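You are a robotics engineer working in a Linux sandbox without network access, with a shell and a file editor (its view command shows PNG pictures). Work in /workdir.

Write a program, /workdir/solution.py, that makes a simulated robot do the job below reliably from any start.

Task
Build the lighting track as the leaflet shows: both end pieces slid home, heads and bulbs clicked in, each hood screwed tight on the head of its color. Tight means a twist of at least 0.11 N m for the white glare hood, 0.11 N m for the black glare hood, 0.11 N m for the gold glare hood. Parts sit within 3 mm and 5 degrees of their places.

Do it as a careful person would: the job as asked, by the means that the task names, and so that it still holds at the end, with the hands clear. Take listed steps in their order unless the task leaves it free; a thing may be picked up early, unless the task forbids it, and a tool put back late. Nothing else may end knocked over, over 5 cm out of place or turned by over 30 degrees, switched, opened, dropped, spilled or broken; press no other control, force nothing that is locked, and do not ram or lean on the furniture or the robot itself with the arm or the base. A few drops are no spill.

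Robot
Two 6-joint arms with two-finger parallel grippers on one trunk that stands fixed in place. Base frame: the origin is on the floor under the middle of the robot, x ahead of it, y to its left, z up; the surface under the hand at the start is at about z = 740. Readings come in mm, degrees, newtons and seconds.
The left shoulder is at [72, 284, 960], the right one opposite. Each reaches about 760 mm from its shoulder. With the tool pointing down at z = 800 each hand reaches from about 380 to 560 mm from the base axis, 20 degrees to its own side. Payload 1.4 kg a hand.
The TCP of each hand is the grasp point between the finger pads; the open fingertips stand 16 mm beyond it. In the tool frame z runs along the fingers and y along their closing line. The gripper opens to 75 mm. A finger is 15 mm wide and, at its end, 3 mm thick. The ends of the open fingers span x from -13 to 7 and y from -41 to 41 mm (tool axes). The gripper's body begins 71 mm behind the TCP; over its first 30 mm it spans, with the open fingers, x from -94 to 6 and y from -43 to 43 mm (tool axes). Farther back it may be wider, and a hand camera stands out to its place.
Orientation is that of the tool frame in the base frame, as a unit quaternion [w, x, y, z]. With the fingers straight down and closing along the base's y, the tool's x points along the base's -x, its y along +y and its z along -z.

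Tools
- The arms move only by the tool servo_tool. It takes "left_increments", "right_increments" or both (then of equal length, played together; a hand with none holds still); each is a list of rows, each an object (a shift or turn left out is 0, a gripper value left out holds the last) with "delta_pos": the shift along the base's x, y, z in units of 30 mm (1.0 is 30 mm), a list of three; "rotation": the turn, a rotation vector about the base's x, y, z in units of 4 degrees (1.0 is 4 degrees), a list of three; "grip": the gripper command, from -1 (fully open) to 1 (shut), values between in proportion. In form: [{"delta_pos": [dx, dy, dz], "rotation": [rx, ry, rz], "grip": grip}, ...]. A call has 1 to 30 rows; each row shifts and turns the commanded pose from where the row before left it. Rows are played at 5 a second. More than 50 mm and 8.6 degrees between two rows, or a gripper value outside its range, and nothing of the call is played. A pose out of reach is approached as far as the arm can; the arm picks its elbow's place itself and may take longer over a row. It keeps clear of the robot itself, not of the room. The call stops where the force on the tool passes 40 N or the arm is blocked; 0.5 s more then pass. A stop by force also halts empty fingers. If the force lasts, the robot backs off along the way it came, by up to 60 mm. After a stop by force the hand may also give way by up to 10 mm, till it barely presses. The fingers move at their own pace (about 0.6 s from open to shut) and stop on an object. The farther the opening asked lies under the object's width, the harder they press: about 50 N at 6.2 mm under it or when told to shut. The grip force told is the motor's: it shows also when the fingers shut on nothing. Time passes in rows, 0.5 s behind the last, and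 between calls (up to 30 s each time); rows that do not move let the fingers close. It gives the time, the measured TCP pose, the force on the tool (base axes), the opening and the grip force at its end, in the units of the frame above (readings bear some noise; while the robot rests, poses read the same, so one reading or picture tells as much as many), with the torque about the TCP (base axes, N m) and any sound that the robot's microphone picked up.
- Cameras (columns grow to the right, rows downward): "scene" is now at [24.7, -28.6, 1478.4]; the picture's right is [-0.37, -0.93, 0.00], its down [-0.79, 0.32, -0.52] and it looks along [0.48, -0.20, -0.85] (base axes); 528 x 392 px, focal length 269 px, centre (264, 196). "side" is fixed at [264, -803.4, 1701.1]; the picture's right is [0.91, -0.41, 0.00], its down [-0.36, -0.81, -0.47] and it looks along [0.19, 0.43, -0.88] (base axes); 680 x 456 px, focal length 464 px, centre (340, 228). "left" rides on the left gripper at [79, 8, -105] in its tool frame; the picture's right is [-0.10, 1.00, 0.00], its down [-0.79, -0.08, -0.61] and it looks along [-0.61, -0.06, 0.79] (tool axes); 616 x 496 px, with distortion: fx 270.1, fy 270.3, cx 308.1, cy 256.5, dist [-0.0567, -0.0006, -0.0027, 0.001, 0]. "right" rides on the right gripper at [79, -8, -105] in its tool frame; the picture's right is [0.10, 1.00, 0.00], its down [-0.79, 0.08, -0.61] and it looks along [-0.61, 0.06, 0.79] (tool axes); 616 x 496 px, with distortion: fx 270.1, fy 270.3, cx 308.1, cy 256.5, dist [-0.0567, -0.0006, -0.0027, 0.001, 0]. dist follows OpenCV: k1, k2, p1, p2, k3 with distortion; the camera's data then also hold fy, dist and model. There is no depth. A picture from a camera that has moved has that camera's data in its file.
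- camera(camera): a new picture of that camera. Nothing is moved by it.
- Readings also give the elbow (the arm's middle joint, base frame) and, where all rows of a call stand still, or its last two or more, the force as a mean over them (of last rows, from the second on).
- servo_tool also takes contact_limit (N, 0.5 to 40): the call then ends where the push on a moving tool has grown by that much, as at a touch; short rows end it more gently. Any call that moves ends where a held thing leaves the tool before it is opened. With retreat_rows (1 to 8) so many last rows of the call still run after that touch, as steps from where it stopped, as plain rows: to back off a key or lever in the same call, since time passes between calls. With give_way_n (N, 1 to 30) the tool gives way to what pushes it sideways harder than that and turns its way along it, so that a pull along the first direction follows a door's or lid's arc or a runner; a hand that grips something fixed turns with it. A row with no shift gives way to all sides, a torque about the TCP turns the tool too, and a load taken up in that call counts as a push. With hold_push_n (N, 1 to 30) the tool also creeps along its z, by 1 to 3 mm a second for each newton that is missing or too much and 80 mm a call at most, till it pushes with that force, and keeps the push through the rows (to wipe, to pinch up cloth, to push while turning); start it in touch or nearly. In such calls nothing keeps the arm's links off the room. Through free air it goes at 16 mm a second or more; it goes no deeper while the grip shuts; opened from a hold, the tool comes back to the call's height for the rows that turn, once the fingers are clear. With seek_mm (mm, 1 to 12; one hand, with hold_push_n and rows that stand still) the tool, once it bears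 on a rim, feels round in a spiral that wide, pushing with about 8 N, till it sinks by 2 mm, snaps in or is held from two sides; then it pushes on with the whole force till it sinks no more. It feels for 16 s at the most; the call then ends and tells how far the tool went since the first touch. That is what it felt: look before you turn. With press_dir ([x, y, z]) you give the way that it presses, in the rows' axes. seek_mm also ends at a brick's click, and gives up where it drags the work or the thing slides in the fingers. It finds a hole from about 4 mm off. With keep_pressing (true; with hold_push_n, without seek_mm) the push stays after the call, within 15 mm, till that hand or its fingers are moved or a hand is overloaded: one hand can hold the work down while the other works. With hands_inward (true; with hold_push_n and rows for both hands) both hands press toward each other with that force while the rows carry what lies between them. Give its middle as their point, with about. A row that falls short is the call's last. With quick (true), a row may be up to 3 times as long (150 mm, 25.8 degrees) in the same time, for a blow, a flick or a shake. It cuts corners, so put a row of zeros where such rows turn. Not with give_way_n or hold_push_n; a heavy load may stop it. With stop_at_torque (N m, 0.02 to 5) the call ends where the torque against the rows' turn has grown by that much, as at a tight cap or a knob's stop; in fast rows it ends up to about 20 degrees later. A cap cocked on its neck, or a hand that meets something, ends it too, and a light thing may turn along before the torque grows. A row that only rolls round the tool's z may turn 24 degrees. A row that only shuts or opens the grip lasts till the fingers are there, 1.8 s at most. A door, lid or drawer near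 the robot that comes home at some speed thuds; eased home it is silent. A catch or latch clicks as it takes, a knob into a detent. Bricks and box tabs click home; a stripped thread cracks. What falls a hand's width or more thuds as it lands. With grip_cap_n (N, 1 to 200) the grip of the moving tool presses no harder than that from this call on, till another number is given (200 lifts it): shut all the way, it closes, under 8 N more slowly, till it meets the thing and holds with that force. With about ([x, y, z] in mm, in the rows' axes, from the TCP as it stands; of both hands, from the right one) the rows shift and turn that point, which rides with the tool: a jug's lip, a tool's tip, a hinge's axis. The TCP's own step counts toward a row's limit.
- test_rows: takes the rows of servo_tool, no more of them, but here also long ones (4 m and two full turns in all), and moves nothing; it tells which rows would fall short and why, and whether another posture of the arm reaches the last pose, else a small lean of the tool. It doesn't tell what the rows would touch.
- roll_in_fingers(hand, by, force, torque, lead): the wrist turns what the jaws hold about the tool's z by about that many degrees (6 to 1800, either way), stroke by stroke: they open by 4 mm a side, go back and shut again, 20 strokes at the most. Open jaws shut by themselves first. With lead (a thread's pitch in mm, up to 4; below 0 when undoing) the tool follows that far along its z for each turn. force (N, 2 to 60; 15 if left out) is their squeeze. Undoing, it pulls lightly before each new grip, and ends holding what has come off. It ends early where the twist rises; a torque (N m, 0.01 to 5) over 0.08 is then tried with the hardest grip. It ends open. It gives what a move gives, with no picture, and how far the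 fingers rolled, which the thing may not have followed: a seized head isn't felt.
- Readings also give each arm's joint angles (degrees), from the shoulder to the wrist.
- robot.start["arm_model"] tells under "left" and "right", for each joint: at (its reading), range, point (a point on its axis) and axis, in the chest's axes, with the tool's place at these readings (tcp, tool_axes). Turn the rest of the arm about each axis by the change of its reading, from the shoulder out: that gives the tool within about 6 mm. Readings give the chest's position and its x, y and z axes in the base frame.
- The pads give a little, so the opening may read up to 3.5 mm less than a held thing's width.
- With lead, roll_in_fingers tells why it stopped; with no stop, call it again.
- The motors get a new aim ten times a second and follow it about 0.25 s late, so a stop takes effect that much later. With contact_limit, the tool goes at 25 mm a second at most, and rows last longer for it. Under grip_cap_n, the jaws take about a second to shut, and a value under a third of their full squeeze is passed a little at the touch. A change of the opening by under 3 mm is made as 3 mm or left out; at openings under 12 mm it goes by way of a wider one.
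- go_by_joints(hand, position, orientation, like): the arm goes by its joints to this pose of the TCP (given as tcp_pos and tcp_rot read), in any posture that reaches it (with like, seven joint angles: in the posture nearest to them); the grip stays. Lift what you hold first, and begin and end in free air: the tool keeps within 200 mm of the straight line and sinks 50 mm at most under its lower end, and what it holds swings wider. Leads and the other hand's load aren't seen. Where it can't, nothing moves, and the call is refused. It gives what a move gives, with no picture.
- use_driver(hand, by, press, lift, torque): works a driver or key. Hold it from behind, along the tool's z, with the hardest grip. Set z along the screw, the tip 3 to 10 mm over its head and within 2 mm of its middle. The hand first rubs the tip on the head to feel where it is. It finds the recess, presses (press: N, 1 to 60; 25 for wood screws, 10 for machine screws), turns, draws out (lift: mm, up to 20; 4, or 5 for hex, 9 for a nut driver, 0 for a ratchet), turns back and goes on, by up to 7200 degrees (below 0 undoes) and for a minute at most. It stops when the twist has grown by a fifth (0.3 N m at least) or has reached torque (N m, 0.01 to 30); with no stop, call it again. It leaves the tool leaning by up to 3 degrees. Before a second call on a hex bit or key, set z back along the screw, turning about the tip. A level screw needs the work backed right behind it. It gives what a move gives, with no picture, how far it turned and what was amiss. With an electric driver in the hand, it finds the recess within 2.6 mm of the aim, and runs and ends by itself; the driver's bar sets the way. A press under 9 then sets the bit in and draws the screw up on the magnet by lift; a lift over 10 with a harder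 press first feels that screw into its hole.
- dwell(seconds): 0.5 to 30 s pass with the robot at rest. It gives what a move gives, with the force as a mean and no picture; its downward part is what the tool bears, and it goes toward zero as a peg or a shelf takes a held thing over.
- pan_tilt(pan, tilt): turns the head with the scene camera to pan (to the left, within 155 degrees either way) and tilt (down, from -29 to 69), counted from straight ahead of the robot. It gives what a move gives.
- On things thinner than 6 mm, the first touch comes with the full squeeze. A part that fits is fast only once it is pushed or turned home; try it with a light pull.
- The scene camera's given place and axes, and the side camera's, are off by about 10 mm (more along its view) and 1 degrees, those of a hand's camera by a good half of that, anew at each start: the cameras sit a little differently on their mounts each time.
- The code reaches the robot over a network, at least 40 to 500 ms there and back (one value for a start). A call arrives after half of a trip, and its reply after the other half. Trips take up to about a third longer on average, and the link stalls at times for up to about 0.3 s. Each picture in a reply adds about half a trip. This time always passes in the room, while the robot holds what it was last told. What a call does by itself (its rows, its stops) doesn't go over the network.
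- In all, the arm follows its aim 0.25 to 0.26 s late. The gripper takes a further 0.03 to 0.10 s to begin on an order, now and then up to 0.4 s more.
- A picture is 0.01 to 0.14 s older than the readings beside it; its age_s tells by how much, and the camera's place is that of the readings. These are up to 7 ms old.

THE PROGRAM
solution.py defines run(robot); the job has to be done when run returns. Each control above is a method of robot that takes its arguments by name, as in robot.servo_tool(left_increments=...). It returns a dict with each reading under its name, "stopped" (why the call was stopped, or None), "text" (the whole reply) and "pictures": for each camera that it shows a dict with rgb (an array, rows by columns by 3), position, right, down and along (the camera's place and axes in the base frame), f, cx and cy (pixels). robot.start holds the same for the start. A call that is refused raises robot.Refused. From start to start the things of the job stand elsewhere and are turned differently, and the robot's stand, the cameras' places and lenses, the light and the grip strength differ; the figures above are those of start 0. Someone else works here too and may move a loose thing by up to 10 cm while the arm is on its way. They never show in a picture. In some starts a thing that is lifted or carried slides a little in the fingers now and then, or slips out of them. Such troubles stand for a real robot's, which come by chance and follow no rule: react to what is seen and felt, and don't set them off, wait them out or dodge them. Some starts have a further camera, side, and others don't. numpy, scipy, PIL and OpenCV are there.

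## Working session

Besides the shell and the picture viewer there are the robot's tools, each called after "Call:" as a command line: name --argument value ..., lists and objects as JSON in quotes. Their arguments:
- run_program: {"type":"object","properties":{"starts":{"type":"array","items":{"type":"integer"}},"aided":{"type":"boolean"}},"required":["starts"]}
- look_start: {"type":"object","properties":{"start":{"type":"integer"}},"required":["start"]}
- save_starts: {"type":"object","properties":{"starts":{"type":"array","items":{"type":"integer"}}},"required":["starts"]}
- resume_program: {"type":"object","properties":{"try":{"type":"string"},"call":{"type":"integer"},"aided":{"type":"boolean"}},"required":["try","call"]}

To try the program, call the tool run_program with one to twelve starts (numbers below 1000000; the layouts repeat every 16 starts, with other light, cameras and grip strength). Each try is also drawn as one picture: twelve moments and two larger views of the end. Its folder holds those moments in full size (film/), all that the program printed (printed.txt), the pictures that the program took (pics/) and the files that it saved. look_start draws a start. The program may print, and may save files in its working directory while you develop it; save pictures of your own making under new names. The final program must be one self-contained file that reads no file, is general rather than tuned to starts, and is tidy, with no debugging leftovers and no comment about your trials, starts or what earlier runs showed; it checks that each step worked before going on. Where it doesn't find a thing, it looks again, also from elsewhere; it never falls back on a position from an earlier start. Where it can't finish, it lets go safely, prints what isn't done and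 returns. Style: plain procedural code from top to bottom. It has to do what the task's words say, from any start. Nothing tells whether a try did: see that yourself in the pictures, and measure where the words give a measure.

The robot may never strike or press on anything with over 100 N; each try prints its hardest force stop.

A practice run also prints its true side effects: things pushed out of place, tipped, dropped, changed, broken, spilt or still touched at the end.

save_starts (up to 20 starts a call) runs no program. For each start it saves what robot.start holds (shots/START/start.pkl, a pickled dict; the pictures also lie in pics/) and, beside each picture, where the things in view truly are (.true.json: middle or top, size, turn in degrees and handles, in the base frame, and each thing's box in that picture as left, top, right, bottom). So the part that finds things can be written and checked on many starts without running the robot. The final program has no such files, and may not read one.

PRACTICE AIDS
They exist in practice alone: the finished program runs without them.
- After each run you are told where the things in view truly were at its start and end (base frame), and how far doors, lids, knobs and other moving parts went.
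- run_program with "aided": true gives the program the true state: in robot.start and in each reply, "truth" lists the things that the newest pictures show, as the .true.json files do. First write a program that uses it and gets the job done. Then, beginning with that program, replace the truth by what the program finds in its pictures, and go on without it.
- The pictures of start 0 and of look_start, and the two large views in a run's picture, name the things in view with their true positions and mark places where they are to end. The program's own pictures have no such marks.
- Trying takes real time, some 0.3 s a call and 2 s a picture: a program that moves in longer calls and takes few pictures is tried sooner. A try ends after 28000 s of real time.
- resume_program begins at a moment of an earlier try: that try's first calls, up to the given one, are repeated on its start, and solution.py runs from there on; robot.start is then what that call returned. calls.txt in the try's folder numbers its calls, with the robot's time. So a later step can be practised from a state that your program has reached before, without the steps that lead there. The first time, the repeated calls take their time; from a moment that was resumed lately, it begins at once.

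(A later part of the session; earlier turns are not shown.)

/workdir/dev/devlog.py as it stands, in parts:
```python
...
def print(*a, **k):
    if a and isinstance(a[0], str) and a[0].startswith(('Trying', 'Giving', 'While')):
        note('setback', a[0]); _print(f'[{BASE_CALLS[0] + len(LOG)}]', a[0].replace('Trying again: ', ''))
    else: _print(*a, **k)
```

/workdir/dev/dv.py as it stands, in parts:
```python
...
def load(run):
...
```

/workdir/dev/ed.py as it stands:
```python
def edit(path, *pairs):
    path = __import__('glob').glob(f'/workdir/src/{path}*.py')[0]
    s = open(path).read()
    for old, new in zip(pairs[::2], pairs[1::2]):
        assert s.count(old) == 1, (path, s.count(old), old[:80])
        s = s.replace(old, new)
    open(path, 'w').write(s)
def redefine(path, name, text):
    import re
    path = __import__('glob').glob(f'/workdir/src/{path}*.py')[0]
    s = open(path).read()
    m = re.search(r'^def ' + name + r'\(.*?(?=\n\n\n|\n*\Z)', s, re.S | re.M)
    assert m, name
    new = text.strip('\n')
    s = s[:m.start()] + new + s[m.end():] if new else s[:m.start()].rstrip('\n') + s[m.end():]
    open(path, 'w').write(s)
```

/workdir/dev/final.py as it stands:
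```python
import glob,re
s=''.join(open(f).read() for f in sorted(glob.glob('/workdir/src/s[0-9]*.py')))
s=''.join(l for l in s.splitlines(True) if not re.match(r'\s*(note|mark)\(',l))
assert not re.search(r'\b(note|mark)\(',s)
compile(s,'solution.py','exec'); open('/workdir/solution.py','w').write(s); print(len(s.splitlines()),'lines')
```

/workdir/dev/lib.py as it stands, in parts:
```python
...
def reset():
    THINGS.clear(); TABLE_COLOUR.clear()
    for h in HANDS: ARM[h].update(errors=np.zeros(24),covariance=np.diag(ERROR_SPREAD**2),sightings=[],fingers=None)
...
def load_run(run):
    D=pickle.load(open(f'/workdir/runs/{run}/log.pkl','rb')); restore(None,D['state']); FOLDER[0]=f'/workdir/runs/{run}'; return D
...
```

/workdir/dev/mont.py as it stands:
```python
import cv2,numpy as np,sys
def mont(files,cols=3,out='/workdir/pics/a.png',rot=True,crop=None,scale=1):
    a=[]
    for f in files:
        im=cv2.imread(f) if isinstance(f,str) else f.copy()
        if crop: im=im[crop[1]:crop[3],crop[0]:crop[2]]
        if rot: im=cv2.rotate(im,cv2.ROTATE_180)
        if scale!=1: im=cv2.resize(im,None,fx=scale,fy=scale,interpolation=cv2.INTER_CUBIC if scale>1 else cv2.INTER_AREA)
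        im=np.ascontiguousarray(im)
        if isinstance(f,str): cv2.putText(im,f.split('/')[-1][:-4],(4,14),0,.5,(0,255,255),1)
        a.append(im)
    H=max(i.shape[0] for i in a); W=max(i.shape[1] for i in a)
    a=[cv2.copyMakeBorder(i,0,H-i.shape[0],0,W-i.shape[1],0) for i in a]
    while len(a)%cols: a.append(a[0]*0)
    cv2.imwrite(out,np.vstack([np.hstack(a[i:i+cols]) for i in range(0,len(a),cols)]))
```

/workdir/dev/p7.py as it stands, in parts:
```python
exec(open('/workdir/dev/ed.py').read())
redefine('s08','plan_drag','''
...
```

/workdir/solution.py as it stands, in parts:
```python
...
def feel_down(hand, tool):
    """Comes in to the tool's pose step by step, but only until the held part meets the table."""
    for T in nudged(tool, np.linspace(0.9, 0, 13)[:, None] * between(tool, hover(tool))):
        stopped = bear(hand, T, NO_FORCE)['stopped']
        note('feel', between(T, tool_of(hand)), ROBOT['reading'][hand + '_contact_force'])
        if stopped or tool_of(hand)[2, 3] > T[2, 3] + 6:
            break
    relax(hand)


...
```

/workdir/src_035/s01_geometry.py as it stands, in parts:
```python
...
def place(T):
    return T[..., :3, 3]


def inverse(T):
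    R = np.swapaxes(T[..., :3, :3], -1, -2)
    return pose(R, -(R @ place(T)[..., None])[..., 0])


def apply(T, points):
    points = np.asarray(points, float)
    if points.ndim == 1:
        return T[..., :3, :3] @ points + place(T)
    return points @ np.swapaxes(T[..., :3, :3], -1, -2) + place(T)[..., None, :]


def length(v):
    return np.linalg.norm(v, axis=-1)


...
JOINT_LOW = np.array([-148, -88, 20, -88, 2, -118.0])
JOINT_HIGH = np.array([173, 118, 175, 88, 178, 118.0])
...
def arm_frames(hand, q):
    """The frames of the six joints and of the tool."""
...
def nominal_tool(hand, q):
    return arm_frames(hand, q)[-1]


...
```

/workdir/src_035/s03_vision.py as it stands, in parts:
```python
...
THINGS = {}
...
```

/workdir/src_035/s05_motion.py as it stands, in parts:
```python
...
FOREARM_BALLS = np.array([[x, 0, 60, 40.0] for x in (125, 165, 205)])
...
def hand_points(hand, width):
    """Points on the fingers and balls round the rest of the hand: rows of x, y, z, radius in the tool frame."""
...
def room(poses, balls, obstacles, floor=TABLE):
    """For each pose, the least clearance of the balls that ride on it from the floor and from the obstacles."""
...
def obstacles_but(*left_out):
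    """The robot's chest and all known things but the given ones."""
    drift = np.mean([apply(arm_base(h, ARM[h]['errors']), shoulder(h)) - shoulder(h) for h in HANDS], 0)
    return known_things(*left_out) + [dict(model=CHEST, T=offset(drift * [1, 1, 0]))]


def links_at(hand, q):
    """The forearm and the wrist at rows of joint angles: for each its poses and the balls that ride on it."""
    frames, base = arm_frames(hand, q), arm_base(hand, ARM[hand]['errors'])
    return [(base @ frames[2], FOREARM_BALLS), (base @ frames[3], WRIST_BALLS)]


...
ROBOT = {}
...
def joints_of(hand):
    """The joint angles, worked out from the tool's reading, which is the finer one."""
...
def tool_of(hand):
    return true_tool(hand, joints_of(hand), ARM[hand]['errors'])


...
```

```bash
cd /workdir && python - <<'EOF'
import pickle,numpy as np
np.set_printoptions(precision=1,suppress=True,linewidth=170)
D=pickle.load(open(f'runs/036_start103/log.pkl','rb'))
for i in range(44,52):
    name,kw,r=D['log'][i]
    if 'left_joint angles' in r:
        print(i+1,r['left_joint angles'],r['left_tcp_rot'],r['left_ft_torque'], np.sum([x.get('rotation',[0,0,0]) for x in kw['left_increments']],0)*4, np.sum([x.get('delta_pos',[0,0,0]) for x in kw['left_increments']],0)*30)
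        print('    ',' '.join(l for l in r['text'].split('\n') if not l.startswith(('left_', 'right_', 'chest', 'head pan', 'time','left joints','right joints')))[:300])
EOF
grep -n "LIMITS\s*=" -A2 src/s01_geometry.py; sed -n '/^def joint_margin/,/^def /p' src/s01_geometry.py
```

```text
45 [-51.6, 27.1, 0.0, 67.1, 63.8, 83.8, 19.8] [0.198, -0.564, 0.802, 0.001] [-0.02, 0.09, 0.0] [0 0 0] [0 0 0]
     
46 [-13.0, 68.3, 0.0, 39.4, 80.1, 68.5, 109.8] [0.184, 0.867, -0.458, 0.072] [0.14, -0.37, -0.07] [-46.1  32.8  45.1] [ 199.5 -313.1 -174.7]
     
47 [-13.1, 68.8, 0.0, 38.3, 79.9, 68.6, 109.8] [0.179, 0.867, -0.459, 0.077] [0.18, -0.94, 0.03] [ 0.2  3.1 -0.9] [-12.4   1.1   0.2]
     
48 [-13.1, 67.2, 0.0, 42.8, 80.9, 68.7, 109.8] [0.2, 0.868, -0.452, 0.053] [0.13, -0.76, 0.06] [-0.8  3.9 -0.4] [-15.   -3.1   1.7]
     left hand out of reach, approached as far as the arm can: row 3 (row 3: joint 4 at its end (1 is at the shoulder); short by 3.0 mm and 1.0 degrees)
49 [-13.1, 67.2, 0.0, 41.8, 80.8, 68.7, 109.8] [0.193, 0.867, -0.455, 0.06] [0.14, -0.81, 0.02] [0 0 0] [0.  0.  0.3]
     
50 [-13.1, 67.2, 0.0, 41.7, 80.8, 68.7, 109.8] [0.193, 0.867, -0.455, 0.06] [0.16, -0.8, 0.01] [0 0 0] [0 0 0]
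     
51 [-9.0, 42.1, 0.0, 75.5, 65.1, 103.3, -73.2] [-0.094, 0.53, 0.84, 0.072] [-0.09, -0.01, 0.03] [   9.9  -10.7 -189. ] [-75.4 138.4  46.8]
     
52 [-9.5, 43.3, 0.0, 78.8, 60.5, 105.7, -101.4] [-0.125, 0.713, 0.687, 0.059] [-0.11, 0.04, 0.04] [  0.2   7.7 -25.6] [ 16.6  12.7 -24.5]
     
def joint_margin(q):
    """How far the joints are from their limits; a nearly stretched elbow counts by the reach that is left."""
    reach_left = stretch(JOINT_LOW[2]) - stretch(np.maximum(q[..., 2], JOINT_LOW[2]))
    return np.minimum(np.minimum(q - JOINT_LOW, JOINT_HIGH - q).min(-1), reach_left / 1.2)


def within_limits(q, margin=0.5):
```

```bash
cd /workdir && ls runs/036_start103/film; cat > dev/t100.py <<'EOF'
exec(open('/workdir/dev/lib.py').read())
D=load_run('036_start103')
print(JOINT_LOW,JOINT_HIGH)
for n,t in THINGS.items():
    if t['T'] is not None: print(n,place(t['T']).round())
for i in (45,46,47):
    ROBOT['reading']=D['log'][i][2]; q=joints_of('left'); T=tool_of('left')
    print(q, place(T), T[:3,0],T[:3,2])
    for o in obstacles_but():
        r=[room(T[None],hand_points('left',75),[o],0)[0]]+[room(*l,[o],0)[0] for l in links_at('left',q[None])]
        if min(r)<40: print('   ',o.get('name','chest'),np.round(r))
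EOF
OMP_NUM_THREADS=1 python dev/t100.py
```

```text
00_0s.png
01_16s.png
02_31s.png
03_55s.png
04_72s.png
05_88s.png
06_122s.png
07_145s.png
08_164s.png
09_196s.png
10_218s.png
11_245s.png
[-148.  -88.   20.  -88.    2. -118.] [173. 118. 175.  88. 178. 118.]
track [462. 222. 740.]
leaflet [715. 215. 873.]
head block [559. 492. 751.]
bulb block [560.  88. 751.]
power feed [286. 362. 753.]
end cap [250. -81. 753.]
white head [534. 309. 772.]
bulb 1 [367. 288. 766.]
white hood [652. -72. 763.]
black head [471. 454. 779.]
bulb 2 [307. 117. 766.]
black hood [ 644. -276.  763.]
gold head [435. 660. 766.]
bulb 3 [557. -72. 766.]
gold hood [ 553. -201.  763.]
[-12.99  68.54  38.97  80.46  68.58 109.81] [575.59 318.69 827.28] [ 0.61 -0.74  0.29] [-0.08 -0.42 -0.9 ]
    leaflet [40. 40. 38.]
    head block [37. 40. 40.]
    white head [24. 40. 40.]
[-13.06  68.93  38.13  80.1   68.65 109.79] [579.11 320.43 827.08] [ 0.6  -0.74  0.3 ] [-0.07 -0.42 -0.9 ]
    leaflet [40. 40. 37.]
    head block [37. 40. 40.]
    white head [23. 40. 40.]
[-13.11  67.15  42.91  80.84  68.63 109.81] [561.85 316.33 823.65] [ 0.62 -0.73  0.27] [-0.13 -0.44 -0.89]
    head block [31. 40. 40.]
    white head [23. 40. 40.]
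```

View /workdir/runs/036_start103/film.png

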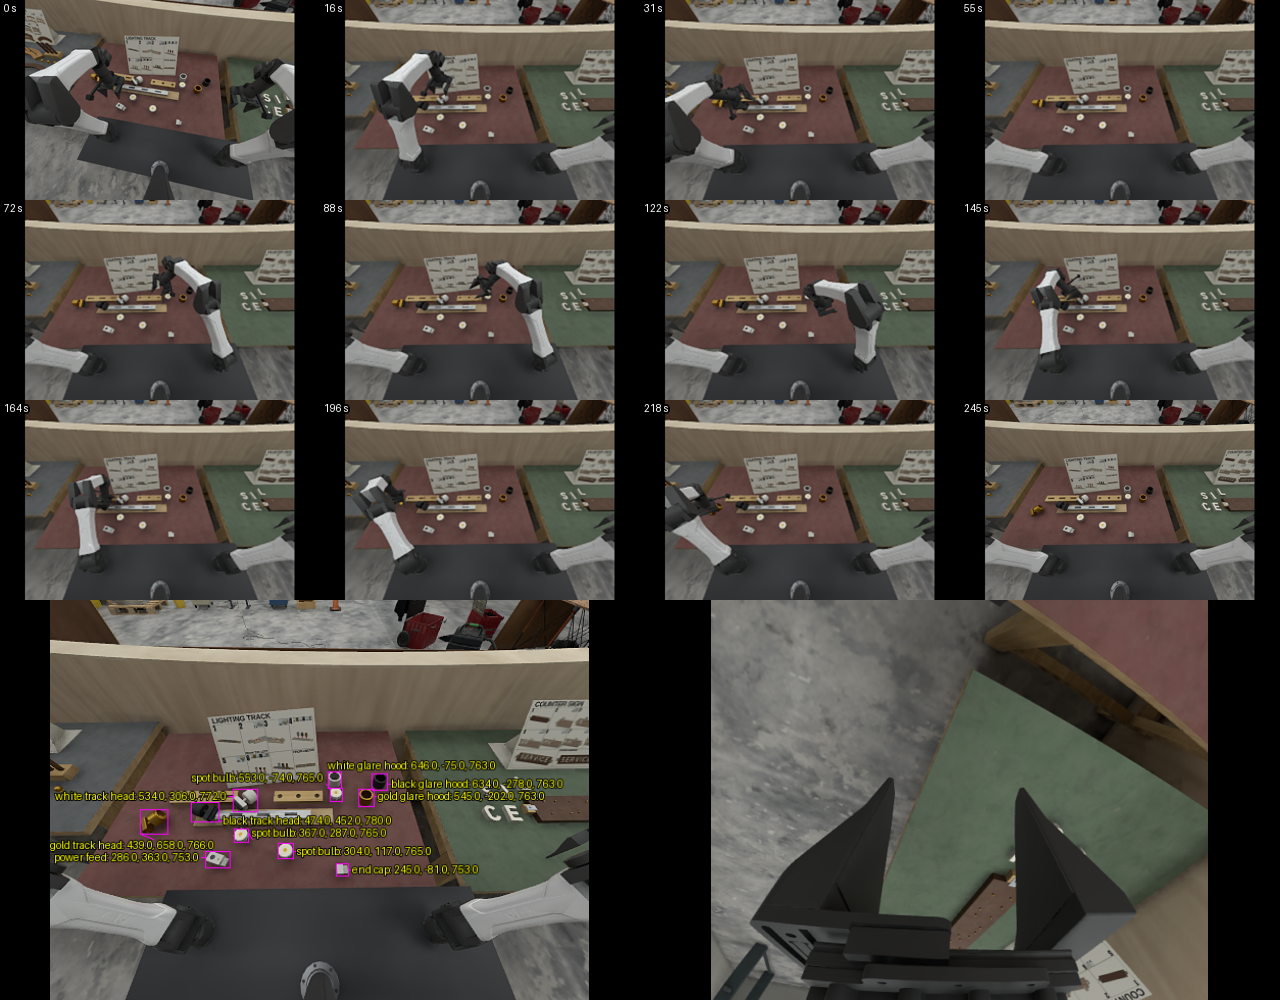

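```bash
cd /workdir && grep -l "does not get there" runs/0[23]*_start*/printed.txt; cat > dev/t101.py <<'EOF'
import pickle,glob,numpy as np
np.set_printoptions(precision=1,suppress=True,linewidth=170)
rows=[]
for f in sorted(glob.glob('/workdir/runs/03[2346]_start*/log.pkl')):
    D=pickle.load(open(f,'rb'))
    for i,(name,kw,r) in enumerate(D['log']):
        if name!='servo_tool': continue
        h=[k.split('_')[0] for k in kw if k.endswith('increments')][0]
        q=np.delete(r[h+'_joint angles'],2)
        rows.append((*q,np.linalg.norm(r[h+'_ft_torque']),r[h+'_tcp_pos'][2],h=='left',int(f.split('/')[-2][:3]),int(f.split('start')[1].split('/')[0]),i+1))
R=np.array(rows); print(len(R))
hi=R[R[:,3]>78]
print('roll bins: count, max pitch, median torque, 95% torque')
for a in range(-120,120,20):
    s=hi[(hi[:,5]>=a)&(hi[:,5]<a+20)]
    if len(s): print(a,len(s),s[:,3].max(),np.round(np.median(s[:,6]),2),np.round(np.percentile(s[:,6],95),2), 'j5 range',s[:,4].min(),s[:,4].max())
s=hi[(hi[:,5]>95)]
print(s[np.argsort(-s[:,3])][:15])
EOF
python dev/t101.py
```

```text
runs/028_start16/printed.txt
runs/036_start103/printed.txt
26792
roll bins: count, max pitch, median torque, 95% torque
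-120 3 78.9 0.1 0.12 j5 range 73.9 85.7
-100 10 84.7 0.08 0.23 j5 range 68.4 89.4
-80 7 84.2 0.09 0.29 j5 range 51.2 71.0
-60 4 80.7 0.08 0.1 j5 range 80.1 87.8
-40 8 80.4 0.09 0.11 j5 range 85.7 95.3
-20 483 86.9 0.07 0.11 j5 range 81.0 94.0
0 226 87.0 0.08 0.11 j5 range 88.1 105.0
20 9 86.5 0.11 0.13 j5 range 77.1 115.5
40 10 79.3 0.08 0.1 j5 range 73.1 103.9
60 7 83.4 0.08 0.11 j5 range 95.6 110.1
80 6 78.8 0.07 0.08 j5 range 84.0 114.8
100 5 80.9 0.82 0.93 j5 range 68.5 68.7
[[-13.1  67.2  42.8  80.9  68.7 109.8   0.8 822.1   1.   36.  103.   48. ]
 [-13.1  67.2  41.8  80.8  68.7 109.8   0.8 825.9   1.   36.  103.   49. ]
 [-13.1  67.2  41.7  80.8  68.7 109.8   0.8 825.9   1.   36.  103.   50. ]
 [-13.   68.3  39.4  80.1  68.5 109.8   0.4 826.4   1.   36.  103.   46. ]
 [-13.1  68.8  38.3  79.9  68.6 109.8   1.  826.4   1.   36.  103.   47. ]
 [ -1.6  57.1  44.   78.7  84.   99.    0.1 880.6   0.   33.   64.  439. ]]
```

```bash
cd /workdir && grep -n "does not get" runs/028_start16/printed.txt; cat > dev/t102.py <<'EOF'
exec(open('/workdir/dev/lib.py').read())
D=pickle.load(open('/workdir/runs/028_start16/log.pkl','rb'))
for n in D['notes']:
    if n[1]=='setback' and 'get there' in n[2]:
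        for i in range(n[0]-4,n[0]):
            name,kw,r=D['log'][i]
            h=[k.split('_')[0] for k in kw if k.endswith('increments')]
            if h: print(i+1,h[0],r[h[0]+'_joint angles'],r[h[0]+'_ft_torque'],r[h[0]+'_tcp_pos'],r['stopped'])
reset()
def self_gap(h,q):
    F=arm_frames(h,q); T=nominal_tool(h,q); P=hand_points(h,75); X=apply(inverse(F[2])@T,P[:,:3])
    return X,P[:,3]
q=np.array([-13.1,68.8,38.3,80,68.6,109.8]); X,r=self_gap('left',q)
d=length(X[:,None]-FOREARM_BALLS[None,:,:3])-r[:,None]-FOREARM_BALLS[:,3]
i=np.argsort(d.min(1))[:6]
print(d.min(1)[i],X[i],hand_points('left',75)[i])
print(place(inverse(arm_frames('left',q)[2])@arm_frames('left',q)[3]))
for j5 in (50,70,90,110,130):
    print(j5,[ [ round((length(self_gap('left',np.array([0,60,40,p,j5,roll]))[0][:,None]-FOREARM_BALLS[None,:,:3])-r[:,None]-FOREARM_BALLS[:,3]).min()) for roll in (-110,-60,0,60,90,110)] for p in (80,86)])
EOF
OMP_NUM_THREADS=1 python dev/t102.py; sed -n '/^JOINT_LOW/,/^def nominal_joints/p' src/s01_geometry.py
```

```text
8:[685] the arm does not get there.
9:[691] the arm does not get there.
682 right [-1.0, -3.1, 0.0, 132.4, 55.0, 92.4, -31.3] [0.07, 0.05, -0.08] [237.3, -332.9, 879.5] None
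683 right [16.3, -1.3, 0.0, 144.1, 41.5, 105.8, -89.7] [0.31, -0.01, -0.03] [269.8, -329.7, 843.7] None
684 right [15.4, -0.4, 0.0, 143.9, 41.2, 106.0, -91.1] [0.25, 0.06, -0.05] [271.4, -333.2, 841.7] None
685 right [15.8, 0.0, 0.0, 144.4, 40.1, 106.8, -91.3] [0.14, 0.1, 0.04] [272.1, -333.5, 840.1] None
689 right [13.0, 9.7, 0.0, 131.7, 50.1, 106.7, -62.4] [0.12, -0.36, 0.01] [273.7, -338.0, 852.6] None
690 right [12.9, 10.5, 0.0, 131.8, 49.8, 106.3, -61.7] [0.1, -0.43, -0.15] [272.0, -337.2, 848.8] None
691 right [12.9, 11.4, 0.0, 132.6, 35.1, 87.4, -64.8] [-0.08, 0.01, -0.02] [310.6, -275.7, 813.7] None
[-6.16 17.11 43.48 71.26 87.94 91.91] [[253.21  10.47  13.44]
 [258.06  -0.47 -14.07]
 [262.91 -11.42 -41.58]
 [267.76 -22.37 -69.08]
 [274.57 -58.89 -43.53]
 [278.68 -72.03 -37.58]] [[ -44.    0. -195.   34.]
 [ -44.    0. -165.   34.]
 [ -44.    0. -135.   34.]
 [ -44.    0. -105.   34.]
 [   0.    4. -114.   10.]
 [  15.    4. -114.   10.]]
[245.   0.  60.]
50 [[-1, -1, -1, -1, -1, -1], [-4, -4, -4, -4, -4, -4]]
70 [[-6, -6, -6, -6, -6, -6], [-9, -9, -9, -9, -9, -9]]
90 [[-9, -9, -9, -9, -9, -9], [-12, -12, -12, -12, -12, -12]]
110 [[-6, -6, -6, -6, -6, -6], [-9, -9, -9, -9, -9, -9]]
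130 [[-1, -1, -1, -1, -1, -1], [-4, -4, -4, -4, -4, -4]]
JOINT_LOW = np.array([-148, -88, 20, -88, 2, -118.0])
JOINT_HIGH = np.array([173, 118, 175, 88, 178, 118.0])
UPPER_ARM, FOREARM, CRANK = 264.0, np.hypot(245, 60), np.degrees(np.arctan2(60, 245))
WRIST_TO_TOOL = shift(-44, 0, -166.3) @ DOWN
SAG = np.array([0, 0.04, 0.1, 0.3, 1.0, 3.0])   # usual give of the joints, degrees per N m


def shoulder(hand):
    return np.array([60, 300 * SIDE[hand], 960.0])


def arm_frames(hand, q):
    """The frames of the six joints and of the tool."""
    s, q = SIDE[hand], np.moveaxis(q, -1, 0)
    frames = [offset(shoulder(hand)) @ rz(-s * q[0])]
    for link in (shift(20, 0, 0) @ ry(q[1]), shift(0, 0, UPPER_ARM) @ ry(q[2] - 90), shift(245, 0, 60) @ ry(q[3] - 90),
                 shift(0, 0, -74) @ rx(s * (q[4] - 90)), rz(s * q[5]), WRIST_TO_TOOL):
        frames.append(frames[-1] @ link)
    return frames


def nominal_tool(hand, q):
    return arm_frames(hand, q)[-1]


def stretch(elbow):
    """The distance from the shoulder's joint to the wrist's at this angle of the elbow."""
    return np.sqrt(UPPER_ARM ** 2 + FOREARM ** 2 + 2 * UPPER_ARM * FOREARM * np.cos(np.radians(elbow - CRANK)))


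def nominal_joints(hand, T):
```

```bash
cd /workdir && python - <<'EOF'
exec(open('/workdir/dev/ed.py').read())
edit('s09', "tool_of(hand)[2, 3] > T[2, 3] + 6:", "tool_of(hand)[2, 3] > T[2, 3] + 8:")
EOF
python dev/final.py && python dev/unused.py | grep -v "unused \[\] undefined \['Setback'\]"; cp -r src src_037; cp solution.py solution_037.py
```

```text
2435 lines
unused top: ['run']
dups: []
167
```

Call:
run_program --starts '[112,113,114,115,116,117,118,119,120,121,122,123]' --aided false

```text
start 112: the program ran to its end; ended at 2022 s after 922 calls; force stops 0; side effects: none; picture: runs/037_start112/film.png
truly, at the start (base frame, mm): power feed middle [280.0, -79.0, 753.0], turned 136.0 degrees; end cap middle [605.0, -658.0, 753.0], turned 122.0 degrees; white track head middle [379.0, -250.0, 766.0], turned -128.0 degrees; black track head middle [663.0, -86.0, 766.0], turned -49.0 degrees; gold track head middle [554.0, 172.0, 769.0], turned 137.0 degrees; spot bulb middle [569.0, -255.0, 765.0], turned 7.0 degrees; spot bulb middle [699.0, -238.0, 765.0], turned 111.0 degrees; spot bulb middle [324.0, -575.0, 765.0], turned 64.0 degrees; white glare hood middle [511.0, -670.0, 763.0], turned -12.0 degrees; black glare hood middle [666.0, -425.0, 763.0], turned -151.0 degrees; gold glare hood middle [284.0, -682.0, 763.0], turned -23.0 degrees; bulb block middle [558.0, -415.0, 751.0], turned -90.0 degrees; head block middle [554.0, -10.0, 751.0], turned -93.0 degrees
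truly, at the end (base frame, mm): power feed middle [461.0, -70.0, 765.0], turned -90.0 degrees; end cap middle [461.0, -473.0, 765.0], turned -90.0 degrees; white track head middle [461.0, -170.0, 806.0], turned 89.0 degrees; black track head middle [462.0, -280.0, 806.0], turned 89.0 degrees; gold track head middle [461.0, -389.0, 806.0], turned 89.0 degrees; spot bulb middle [463.0, -280.0, 844.0], turned 21.0 degrees; spot bulb middle [461.0, -170.0, 844.0], turned 65.0 degrees; spot bulb middle [461.0, -389.0, 844.0], turned 152.0 degrees; white glare hood middle [461.0, -170.0, 865.0], turned 47.0 degrees; black glare hood middle [464.0, -280.0, 866.0], turned -107.0 degrees; gold glare hood middle [461.0, -389.0, 865.0], turned -42.0 degrees
The lighting track is built.

start 113: the program ran to its end; ended at 1727 s after 843 calls; force stops 0; side effects: none; picture: runs/037_start113/film.png
truly, at the start (base frame, mm): power feed middle [322.0, -56.0, 753.0], turned -88.0 degrees; end cap middle [418.0, -24.0, 753.0], turned 97.0 degrees; white track head middle [408.0, 287.0, 766.0], turned -125.0 degrees; black track head middle [660.0, 369.0, 769.0], turned 97.0 degrees; gold track head middle [555.0, 242.0, 766.0], turned 166.0 degrees; spot bulb middle [726.0, -80.0, 765.0], turned -12.0 degrees; spot bulb middle [662.0, -202.0, 765.0], turned -144.0 degrees; spot bulb middle [611.0, -23.0, 765.0], turned 30.0 degrees; white glare hood middle [562.0, -448.0, 763.0], turned 1.0 degrees; black glare hood middle [596.0, -563.0, 763.0], turned -160.0 degrees; gold glare hood middle [440.0, -460.0, 763.0], turned -157.0 degrees; bulb block middle [608.0, -215.0, 751.0], turned -90.0 degrees; head block middle [671.0, 196.0, 751.0],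 turned -76.0 degrees
truly, at the end (base frame, mm): power feed middle [511.0, 130.0, 765.0], turned -90.0 degrees; end cap middle [511.0, -273.0, 765.0], turned -90.0 degrees; white track head middle [511.0, 30.0, 806.0], turned 89.0 degrees; black track head middle [511.0, -80.0, 806.0], turned 89.0 degrees; gold track head middle [512.0, -190.0, 806.0], turned 89.0 degrees; spot bulb middle [510.0, -80.0, 844.0], turned -88.0 degrees; spot bulb middle [512.0, -190.0, 844.0], turned 154.0 degrees; spot bulb middle [511.0, 30.0, 844.0], turned 28.0 degrees; white glare hood middle [511.0, 30.0, 865.0], turned 180.0 degrees; black glare hood middle [510.0, -80.0, 865.0], turned -56.0 degrees; gold glare hood middle [512.0, -190.0, 865.0], turned -26.0 degrees
Trying again: the black head is not where it was.
The lighting track is built.

start 114: the program ran to its end; ended at 1636 s after 859 calls; force stops 0; side effects: none; picture: runs/037_start114/film.png
truly, at the start (base frame, mm): power feed middle [372.0, 340.0, 753.0], turned 170.0 degrees; end cap middle [367.0, -222.0, 753.0], turned -163.0 degrees; white track head middle [382.0, 169.0, 768.0], turned 85.0 degrees; black track head middle [523.0, 0.0, 768.0], turned 1.0 degrees; gold track head middle [600.0, 290.0, 776.0], turned 61.0 degrees; spot bulb middle [687.0, -246.0, 759.0], turned -99.0 degrees; spot bulb middle [590.0, -529.0, 765.0], turned -11.0 degrees; spot bulb middle [291.0, -215.0, 765.0], turned 10.0 degrees; white glare hood middle [664.0, -380.0, 763.0], turned -88.0 degrees; black glare hood middle [539.0, -429.0, 763.0], turned -97.0 degrees; gold glare hood middle [329.0, -574.0, 763.0], turned -130.0 degrees; head block middle [561.0, 190.0, 751.0], turned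 -90.0 degrees
truly, at the end (base frame, mm): power feed middle [461.0, 130.0, 765.0], turned -90.0 degrees; end cap middle [461.0, -273.0, 765.0], turned -90.0 degrees; white track head middle [461.0, 30.0, 806.0], turned 89.0 degrees; black track head middle [461.0, -80.0, 806.0], turned 89.0 degrees; gold track head middle [461.0, -190.0, 806.0], turned 89.0 degrees; spot bulb middle [461.0, -79.0, 844.0], turned -145.0 degrees; spot bulb middle [461.0, -190.0, 844.0], turned -7.0 degrees; spot bulb middle [461.0, 30.0, 844.0], turned -59.0 degrees; white glare hood middle [461.0, 30.0, 865.0], turned -29.0 degrees; black glare hood middle [461.0, -79.0, 865.0], turned 65.0 degrees; gold glare hood middle [461.0, -190.0, 865.0], turned -176.0 degrees
The lighting track is built.

start 115: the program ran to its end; ended at 1628 s after 788 calls; force stops 0; side effects: none; picture: runs/037_start115/film.png
truly, at the start (base frame, mm): power feed middle [254.0, 302.0, 753.0], turned 58.0 degrees; end cap middle [286.0, 26.0, 753.0], turned 87.0 degrees; white track head middle [297.0, 178.0, 766.0], turned 166.0 degrees; black track head middle [613.0, 266.0, 766.0], turned -64.0 degrees; gold track head middle [587.0, 369.0, 766.0], turned -33.0 degrees; spot bulb middle [451.0, -222.0, 765.0], turned -29.0 degrees; spot bulb middle [626.0, -115.0, 765.0], turned -33.0 degrees; spot bulb middle [582.0, 114.0, 765.0], turned -58.0 degrees; white glare hood middle [466.0, -326.0, 763.0], turned -136.0 degrees; black glare hood middle [288.0, -210.0, 763.0], turned 10.0 degrees; gold glare hood middle [307.0, -399.0, 763.0], turned -38.0 degrees; bulb block middle [508.0, -65.0, 751.0], turned -90.0 degrees; head block middle [503.0, 317.0, 751.0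], turned -85.0 degrees
truly, at the end (base frame, mm): power feed middle [411.0, 280.0, 765.0], turned -90.0 degrees; end cap middle [411.0, -123.0, 765.0], turned -91.0 degrees; white track head middle [412.0, 180.0, 806.0], turned 89.0 degrees; black track head middle [411.0, 70.0, 806.0], turned 89.0 degrees; gold track head middle [411.0, -40.0, 806.0], turned 89.0 degrees; spot bulb middle [411.0, -40.0, 844.0], turned -104.0 degrees; spot bulb middle [411.0, 70.0, 844.0], turned -35.0 degrees; spot bulb middle [413.0, 180.0, 844.0], turned -14.0 degrees; white glare hood middle [413.0, 180.0, 866.0], turned -48.0 degrees; black glare hood middle [411.0, 70.0, 865.0], turned 67.0 degrees; gold glare hood middle [411.0, -40.0, 865.0], turned 124.0 degrees
Trying again: the white hood is not where it was.
The lighting track is built.

start 116: the program ran to its end; ended at 1432 s after 768 calls; force stops 0; side effects: none; picture: runs/037_start116/film.png
truly, at the start (base frame, mm): power feed middle [225.0, 49.0, 753.0], turned 122.0 degrees; end cap middle [241.0, -472.0, 753.0], turned -120.0 degrees; white track head middle [475.0, 325.0, 766.0], turned 100.0 degrees; black track head middle [403.0, 218.0, 766.0], turned 44.0 degrees; gold track head middle [487.0, -39.0, 769.0], turned 15.0 degrees; spot bulb middle [622.0, 49.0, 765.0], turned -131.0 degrees; spot bulb middle [315.0, -225.0, 765.0], turned 151.0 degrees; spot bulb middle [409.0, -507.0, 765.0], turned 38.0 degrees; white glare hood middle [610.0, -488.0, 763.0], turned 139.0 degrees; black glare hood middle [501.0, -537.0, 763.0], turned -104.0 degrees; gold glare hood middle [498.0, -450.0, 763.0], turned -10.0 degrees; bulb block middle [508.0, -265.0, 751.0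], turned -90.0 degrees; head block middle [511.0, 140.0, 751.0], turned -90.0 degrees
truly, at the end (base frame, mm): power feed middle [412.0, 80.0, 765.0], turned -90.0 degrees; end cap middle [410.0, -323.0, 765.0], turned -91.0 degrees; white track head middle [411.0, -19.0, 806.0], turned 89.0 degrees; black track head middle [411.0, -130.0, 806.0], turned 89.0 degrees; gold track head middle [411.0, -240.0, 806.0], turned 89.0 degrees; spot bulb middle [411.0, -19.0, 844.0], turned -102.0 degrees; spot bulb middle [411.0, -130.0, 844.0], turned 179.0 degrees; spot bulb middle [410.0, -240.0, 844.0], turned -54.0 degrees; white glare hood middle [411.0, -19.0, 865.0], turned -162.0 degrees; black glare hood middle [411.0, -129.0, 865.0], turned -16.0 degrees; gold glare hood middle [410.0, -240.0, 865.0], turned 63.0 degrees
Trying again: the end cap is not where it was.
Trying again: the gold hood does not come down to its thread.
The lighting track is built.

start 117: the program ran to its end; ended at 1783 s after 806 calls; force stops 0; side effects: none; picture: runs/037_start117/film.png
truly, at the start (base frame, mm): power feed middle [364.0, 546.0, 753.0], turned 119.0 degrees; end cap middle [362.0, -202.0, 753.0], turned -61.0 degrees; white track head middle [334.0, 260.0, 768.0], turned 98.0 degrees; black track head middle [385.0, 404.0, 778.0], turned 180.0 degrees; gold track head middle [641.0, 473.0, 766.0], turned -6.0 degrees; spot bulb middle [517.0, 228.0, 765.0], turned 152.0 degrees; spot bulb middle [612.0, 195.0, 765.0], turned -147.0 degrees; spot bulb middle [292.0, -285.0, 765.0], turned 59.0 degrees; white glare hood middle [490.0, -291.0, 763.0], turned 36.0 degrees; black glare hood middle [625.0, -159.0, 763.0], turned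 124.0 degrees; gold glare hood middle [267.0, 120.0, 763.0], turned -51.0 degrees; head block middle [574.0, 453.0, 751.0], turned -89.0 degrees; bulb block middle [508.0, 35.0, 751.0], turned -90.0 degrees
truly, at the end (base frame, mm): power feed middle [412.0, 381.0, 765.0], turned -91.0 degrees; end cap middle [411.0, -23.0, 765.0], turned -90.0 degrees; white track head middle [411.0, 280.0, 806.0], turned 89.0 degrees; black track head middle [411.0, 170.0, 806.0], turned -91.0 degrees; gold track head middle [411.0, 59.0, 806.0], turned 89.0 degrees; spot bulb middle [411.0, 280.0, 844.0], turned 61.0 degrees; spot bulb middle [411.0, 170.0, 844.0], turned 153.0 degrees; spot bulb middle [411.0, 59.0, 844.0], turned 13.0 degrees; white glare hood middle [411.0, 280.0, 865.0], turned 80.0 degrees; black glare hood middle [411.0, 170.0, 865.0], turned 123.0 degrees; gold glare hood middle [411.0, 59.0, 865.0], turned 18.0 degrees
Trying again: the black head slipped out of the fingers.
The lighting track is built.

start 118: the program ran to its end; ended at 1638 s after 836 calls; force stops 0; side effects: none; picture: runs/037_start118/film.png
truly, at the start (base frame, mm): power feed middle [373.0, 376.0, 753.0], turned 123.0 degrees; end cap middle [271.0, -23.0, 753.0], turned 153.0 degrees; white track head middle [636.0, -50.0, 766.0], turned 11.0 degrees; black track head middle [384.0, 261.0, 766.0], turned 7.0 degrees; gold track head middle [409.0, 459.0, 766.0], turned 115.0 degrees; spot bulb middle [640.0, -320.0, 765.0], turned 12.0 degrees; spot bulb middle [621.0, -225.0, 759.0], turned -93.0 degrees; spot bulb middle [440.0, -554.0, 765.0], turned 130.0 degrees; white glare hood middle [587.0, -511.0, 763.0], turned 169.0 degrees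; black glare hood middle [306.0, -291.0, 763.0], turned 40.0 degrees; gold glare hood middle [405.0, -367.0, 763.0], turned -25.0 degrees; head block middle [561.0, 240.0, 751.0], turned -90.0 degrees; bulb block middle [558.0, -165.0, 751.0], turned -90.0 degrees
truly, at the end (base frame, mm): power feed middle [461.0, 180.0, 765.0], turned -90.0 degrees; end cap middle [461.0, -223.0, 765.0], turned -90.0 degrees; white track head middle [461.0, 80.0, 806.0], turned 89.0 degrees; black track head middle [461.0, -30.0, 806.0], turned 89.0 degrees; gold track head middle [461.0, -139.0, 806.0], turned 89.0 degrees; spot bulb middle [461.0, -30.0, 844.0], turned -19.0 degrees; spot bulb middle [461.0, 80.0, 844.0], turned -156.0 degrees; spot bulb middle [461.0, -139.0, 844.0], turned 145.0 degrees; white glare hood middle [461.0, 80.0, 865.0], turned -133.0 degrees; black glare hood middle [461.0, -30.0, 865.0], turned 38.0 degrees; gold glare hood middle [462.0, -139.0, 865.0], turned 75.0 degrees
Trying again: the end cap is not fast in its place.
Trying again: the bulb 1 is not where it was.
Trying again: the gold hood is not where it was.
The lighting track is built.

start 119: the program ran to its end; ended at 774 s after 401 calls; force stops 0; side effects: none; picture: runs/037_start119/film.png
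truly, at the start (base frame, mm): power feed middle [286.0, 363.0, 753.0], turned -108.0 degrees; end cap middle [245.0, -81.0, 753.0], turned 90.0 degrees; white track head middle [534.0, 306.0, 772.0], turned 49.0 degrees; black track head middle [475.0, 451.0, 780.0], turned 158.0 degrees; gold track head middle [509.0, 658.0, 769.0], turned 173.0 degrees; spot bulb middle [553.0, -74.0, 765.0], turned 106.0 degrees; spot bulb middle [367.0, 287.0, 765.0], turned -61.0 degrees; spot bulb middle [304.0, 117.0, 765.0], turned -80.0 degrees; white glare hood middle [646.0, -75.0, 763.0], turned 69.0 degrees; black glare hood middle [634.0, -278.0, 763.0], turned -85.0 degrees; gold glare hood middle [545.0, -202.0, 763.0], turned 120.0 degrees; bulb block middle [558.0, 85.0, 751.0], turned -90.0 degrees; head block middle [561.0, 490.0, 751.0], turned -90.0 degrees
truly, at the end (base frame, mm): power feed middle [461.0, 430.0, 765.0], turned -90.0 degrees; end cap middle [299.0, 716.0, 753.0], turned -92.0 degrees; white track head middle [534.0, 306.0, 772.0], turned 49.0 degrees; black track head middle [267.0, 566.0, 766.0], turned 60.0 degrees; gold track head middle [509.0, 658.0, 769.0], turned 173.0 degrees; spot bulb middle [553.0, -74.0, 765.0], turned 106.0 degrees; spot bulb middle [367.0, 287.0, 765.0], turned -61.0 degrees; spot bulb middle [304.0, 117.0, 765.0], turned -80.0 degrees; white glare hood middle [646.0, -75.0, 763.0], turned 69.0 degrees; black glare hood middle [634.0, -278.0, 763.0], turned -85.0 degrees; gold glare hood middle [545.0, -202.0, 763.0], turned 120.0 degrees
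Giving up: the end cap could not be fitted.
Not done: end cap, white head, black head, gold head, bulb 1, bulb 2, bulb 3, white hood, black hood, gold hood.

start 120: the program ran to its end; ended at 1021 s after 481 calls; force stops 0; side effects: none; picture: runs/037_start120/film.png
truly, at the start (base frame, mm): power feed middle [387.0, 462.0, 753.0], turned 83.0 degrees; end cap middle [745.0, -94.0, 753.0], turned -12.0 degrees; white track head middle [469.0, 198.0, 766.0], turned 40.0 degrees; black track head middle [465.0, 335.0, 766.0], turned -24.0 degrees; gold track head middle [546.0, 287.0, 777.0], turned 89.0 degrees; spot bulb middle [513.0, -185.0, 765.0], turned 167.0 degrees; spot bulb middle [507.0, 63.0, 765.0], turned -32.0 degrees; spot bulb middle [776.0, -358.0, 765.0], turned -143.0 degrees; white glare hood middle [457.0, -340.0, 763.0], turned 117.0 degrees; black glare hood middle [700.0, 57.0, 763.0], turned 5.0 degrees; gold glare hood middle [515.0, -478.0, 763.0], turned -146.0 degrees
truly, at the end (base frame, mm): power feed middle [561.0, 230.0, 765.0], turned -90.0 degrees; end cap middle [560.0, -173.0, 765.0], turned -90.0 degrees; white track head middle [561.0, 130.0, 806.0], turned 91.0 degrees; black track head middle [561.0, 20.0, 806.0], turned 90.0 degrees; gold track head middle [560.0, -89.0, 806.0], turned 90.0 degrees; spot bulb middle [561.0, 20.0, 844.0], turned -13.0 degrees; spot bulb middle [561.0, 130.0, 844.0], turned -32.0 degrees; spot bulb middle [821.0, -328.0, 765.0], turned -143.0 degrees; white glare hood middle [457.0, -340.0, 763.0], turned 117.0 degrees; black glare hood middle [700.0, 57.0, 763.0], turned 5.0 degrees; gold glare hood middle [515.0, -478.0, 763.0], turned -146.0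 degrees
Trying again: the bulb 3 is not where it was.
Trying again: no way to take the bulb 3 to its place.
Trying again: no way to take the bulb 3 to its place.
Trying again: no way to take the bulb 3 to its place.
Trying again: no way to take the bulb 3 to its place.
Trying again: no way to take the bulb 3 to its place.
Trying again: no way to take the bulb 3 to its place.
Trying again: no way to take the bulb 3 to its place.
Trying again: no way to take the bulb 3 to its place.
Giving up: the bulb 3 could not be fitted.
Not done: bulb 3, white hood, black hood, gold hood.

start 121: the program ran to its end; ended at 1501 s after 799 calls; force stops 0; side effects: none; picture: runs/037_start121/film.png
truly, at the start (base frame, mm): power feed middle [499.0, 796.0, 753.0], turned -18.0 degrees; end cap middle [510.0, 41.0, 753.0], turned -141.0 degrees; white track head middle [525.0, 424.0, 766.0], turned -112.0 degrees; black track head middle [613.0, 592.0, 766.0], turned -36.0 degrees; gold track head middle [310.0, 738.0, 766.0], turned -86.0 degrees; spot bulb middle [300.0, 515.0, 765.0], turned 57.0 degrees; spot bulb middle [256.0, 268.0, 765.0], turned -22.0 degrees; spot bulb middle [594.0, 331.0, 765.0], turned -109.0 degrees; white glare hood middle [606.0, 184.0, 763.0], turned -58.0 degrees; black glare hood middle [238.0, 166.0, 763.0], turned -36.0 degrees; gold glare hood middle [534.0, -130.0, 763.0], turned 76.0 degrees; bulb block middle [508.0, 235.0, 751.0], turned -90.0 degrees; head block middle [522.0, 607.0, 751.0], turned -87.0 degrees
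truly, at the end (base frame, mm): power feed middle [411.0, 580.0, 765.0], turned -90.0 degrees; end cap middle [411.0, 177.0, 765.0], turned -90.0 degrees; white track head middle [411.0, 480.0, 806.0], turned 89.0 degrees; black track head middle [411.0, 370.0, 806.0], turned 89.0 degrees; gold track head middle [411.0, 260.0, 806.0], turned 89.0 degrees; spot bulb middle [411.0, 480.0, 844.0], turned -34.0 degrees; spot bulb middle [412.0, 260.0, 844.0], turned 67.0 degrees; spot bulb middle [411.0, 370.0, 844.0], turned 123.0 degrees; white glare hood middle [411.0, 480.0, 865.0], turned -14.0 degrees; black glare hood middle [411.0, 370.0, 865.0], turned 82.0 degrees; gold glare hood middle [412.0, 260.0, 865.0], turned 150.0 degrees
Trying again: the bulb 2 is not where it was.
The lighting track is built.

start 122: the program ran to its end; ended at 1836 s after 957 calls; force stops 0; side effects: none; picture: runs/037_start122/film.png
truly, at the start (base frame, mm): power feed middle [220.0, 436.0, 753.0], turned 8.0 degrees; end cap middle [356.0, -64.0, 753.0], turned -49.0 degrees; white track head middle [330.0, 218.0, 766.0], turned -150.0 degrees; black track head middle [595.0, 501.0, 766.0], turned -21.0 degrees; gold track head middle [353.0, 705.0, 766.0], turned -137.0 degrees; spot bulb middle [597.0, 220.0, 765.0], turned -138.0 degrees; spot bulb middle [502.0, 358.0, 765.0], turned -91.0 degrees; spot bulb middle [213.0, 185.0, 765.0], turned -154.0 degrees; white glare hood middle [532.0, -187.0, 763.0], turned 55.0 degrees; black glare hood middle [607.0, -69.0, 763.0], turned 66.0 degrees; gold glare hood middle [342.0, -214.0, 763.0], turned 120.0 degrees; head block middle [511.0, 540.0, 751.0], turned -90.0 degrees; bulb block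 middle [540.0, 206.0, 751.0], turned -87.0 degrees
truly, at the end (base frame, mm): power feed middle [411.0, 480.0, 765.0], turned -90.0 degrees; end cap middle [411.0, 77.0, 765.0], turned -90.0 degrees; white track head middle [411.0, 380.0, 806.0], turned 89.0 degrees; black track head middle [411.0, 270.0, 806.0], turned 89.0 degrees; gold track head middle [412.0, 160.0, 806.0], turned 89.0 degrees; spot bulb middle [412.0, 270.0, 844.0], turned 70.0 degrees; spot bulb middle [411.0, 380.0, 844.0], turned -1.0 degrees; spot bulb middle [412.0, 160.0, 844.0], turned -110.0 degrees; white glare hood middle [411.0, 380.0, 865.0], turned 144.0 degrees; black glare hood middle [412.0, 270.0, 865.0], turned 153.0 degrees; gold glare hood middle [413.0, 160.0, 865.0], turned 149.0 degrees; head block middle [511.0, 540.0, 751.0], turned -90.0 degrees
Trying again: the end cap is not fast in its place.
Trying again: the fingers missed the end cap.
Trying again: the end cap is not where it was.
Trying again: the gold head does not click in.
The lighting track is built.

start 123: the program ran to its end; ended at 2027 s after 914 calls; force stops 0; side effects: none; picture: runs/037_start123/film.png
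truly, at the start (base frame, mm): power feed middle [343.0, 453.0, 753.0], turned 21.0 degrees; end cap middle [334.0, 12.0, 753.0], turned 113.0 degrees; white track head middle [697.0, 156.0, 766.0], turned -151.0 degrees; black track head middle [422.0, 212.0, 766.0], turned -65.0 degrees; gold track head middle [496.0, 419.0, 766.0], turned -36.0 degrees; spot bulb middle [590.0, 91.0, 765.0], turned 170.0 degrees; spot bulb middle [388.0, -231.0, 765.0], turned 13.0 degrees; spot bulb middle [730.0, -225.0, 765.0], turned 12.0 degrees; white glare hood middle [561.0, -279.0, 763.0], turned 55.0 degrees; black glare hood middle [706.0, -83.0, 763.0], turned 124.0 degrees; gold glare hood middle [466.0, -403.0, 763.0], turned -89.0 degrees; head block middle [624.0, 281.0, 751.0], turned -94.0 degrees; bulb block middle [608.0, -65.0, 751.0], turned -90.0 degrees
truly, at the end (base frame, mm): power feed middle [511.0, 280.0, 765.0], turned -90.0 degrees; end cap middle [511.0, -123.0, 765.0], turned -90.0 degrees; white track head middle [511.0, 180.0, 806.0], turned 89.0 degrees; black track head middle [512.0, 70.0, 806.0], turned 89.0 degrees; gold track head middle [511.0, -40.0, 806.0], turned 89.0 degrees; spot bulb middle [511.0, 180.0, 844.0], turned -145.0 degrees; spot bulb middle [512.0, -40.0, 844.0], turned -48.0 degrees; spot bulb middle [512.0, 70.0, 844.0], turned -42.0 degrees; white glare hood middle [511.0, 180.0, 865.0], turned -82.0 degrees; black glare hood middle [512.0, 70.0, 865.0], turned -163.0 degrees; gold glare hood middle [512.0, -40.0, 865.0], turned 44.0 degrees
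Trying again: the white head is not where it was.
Trying again: the bulb 2 is not where it was.
Trying again: the bulb 2 sits badly in the fingers.
The lighting track is built.
```

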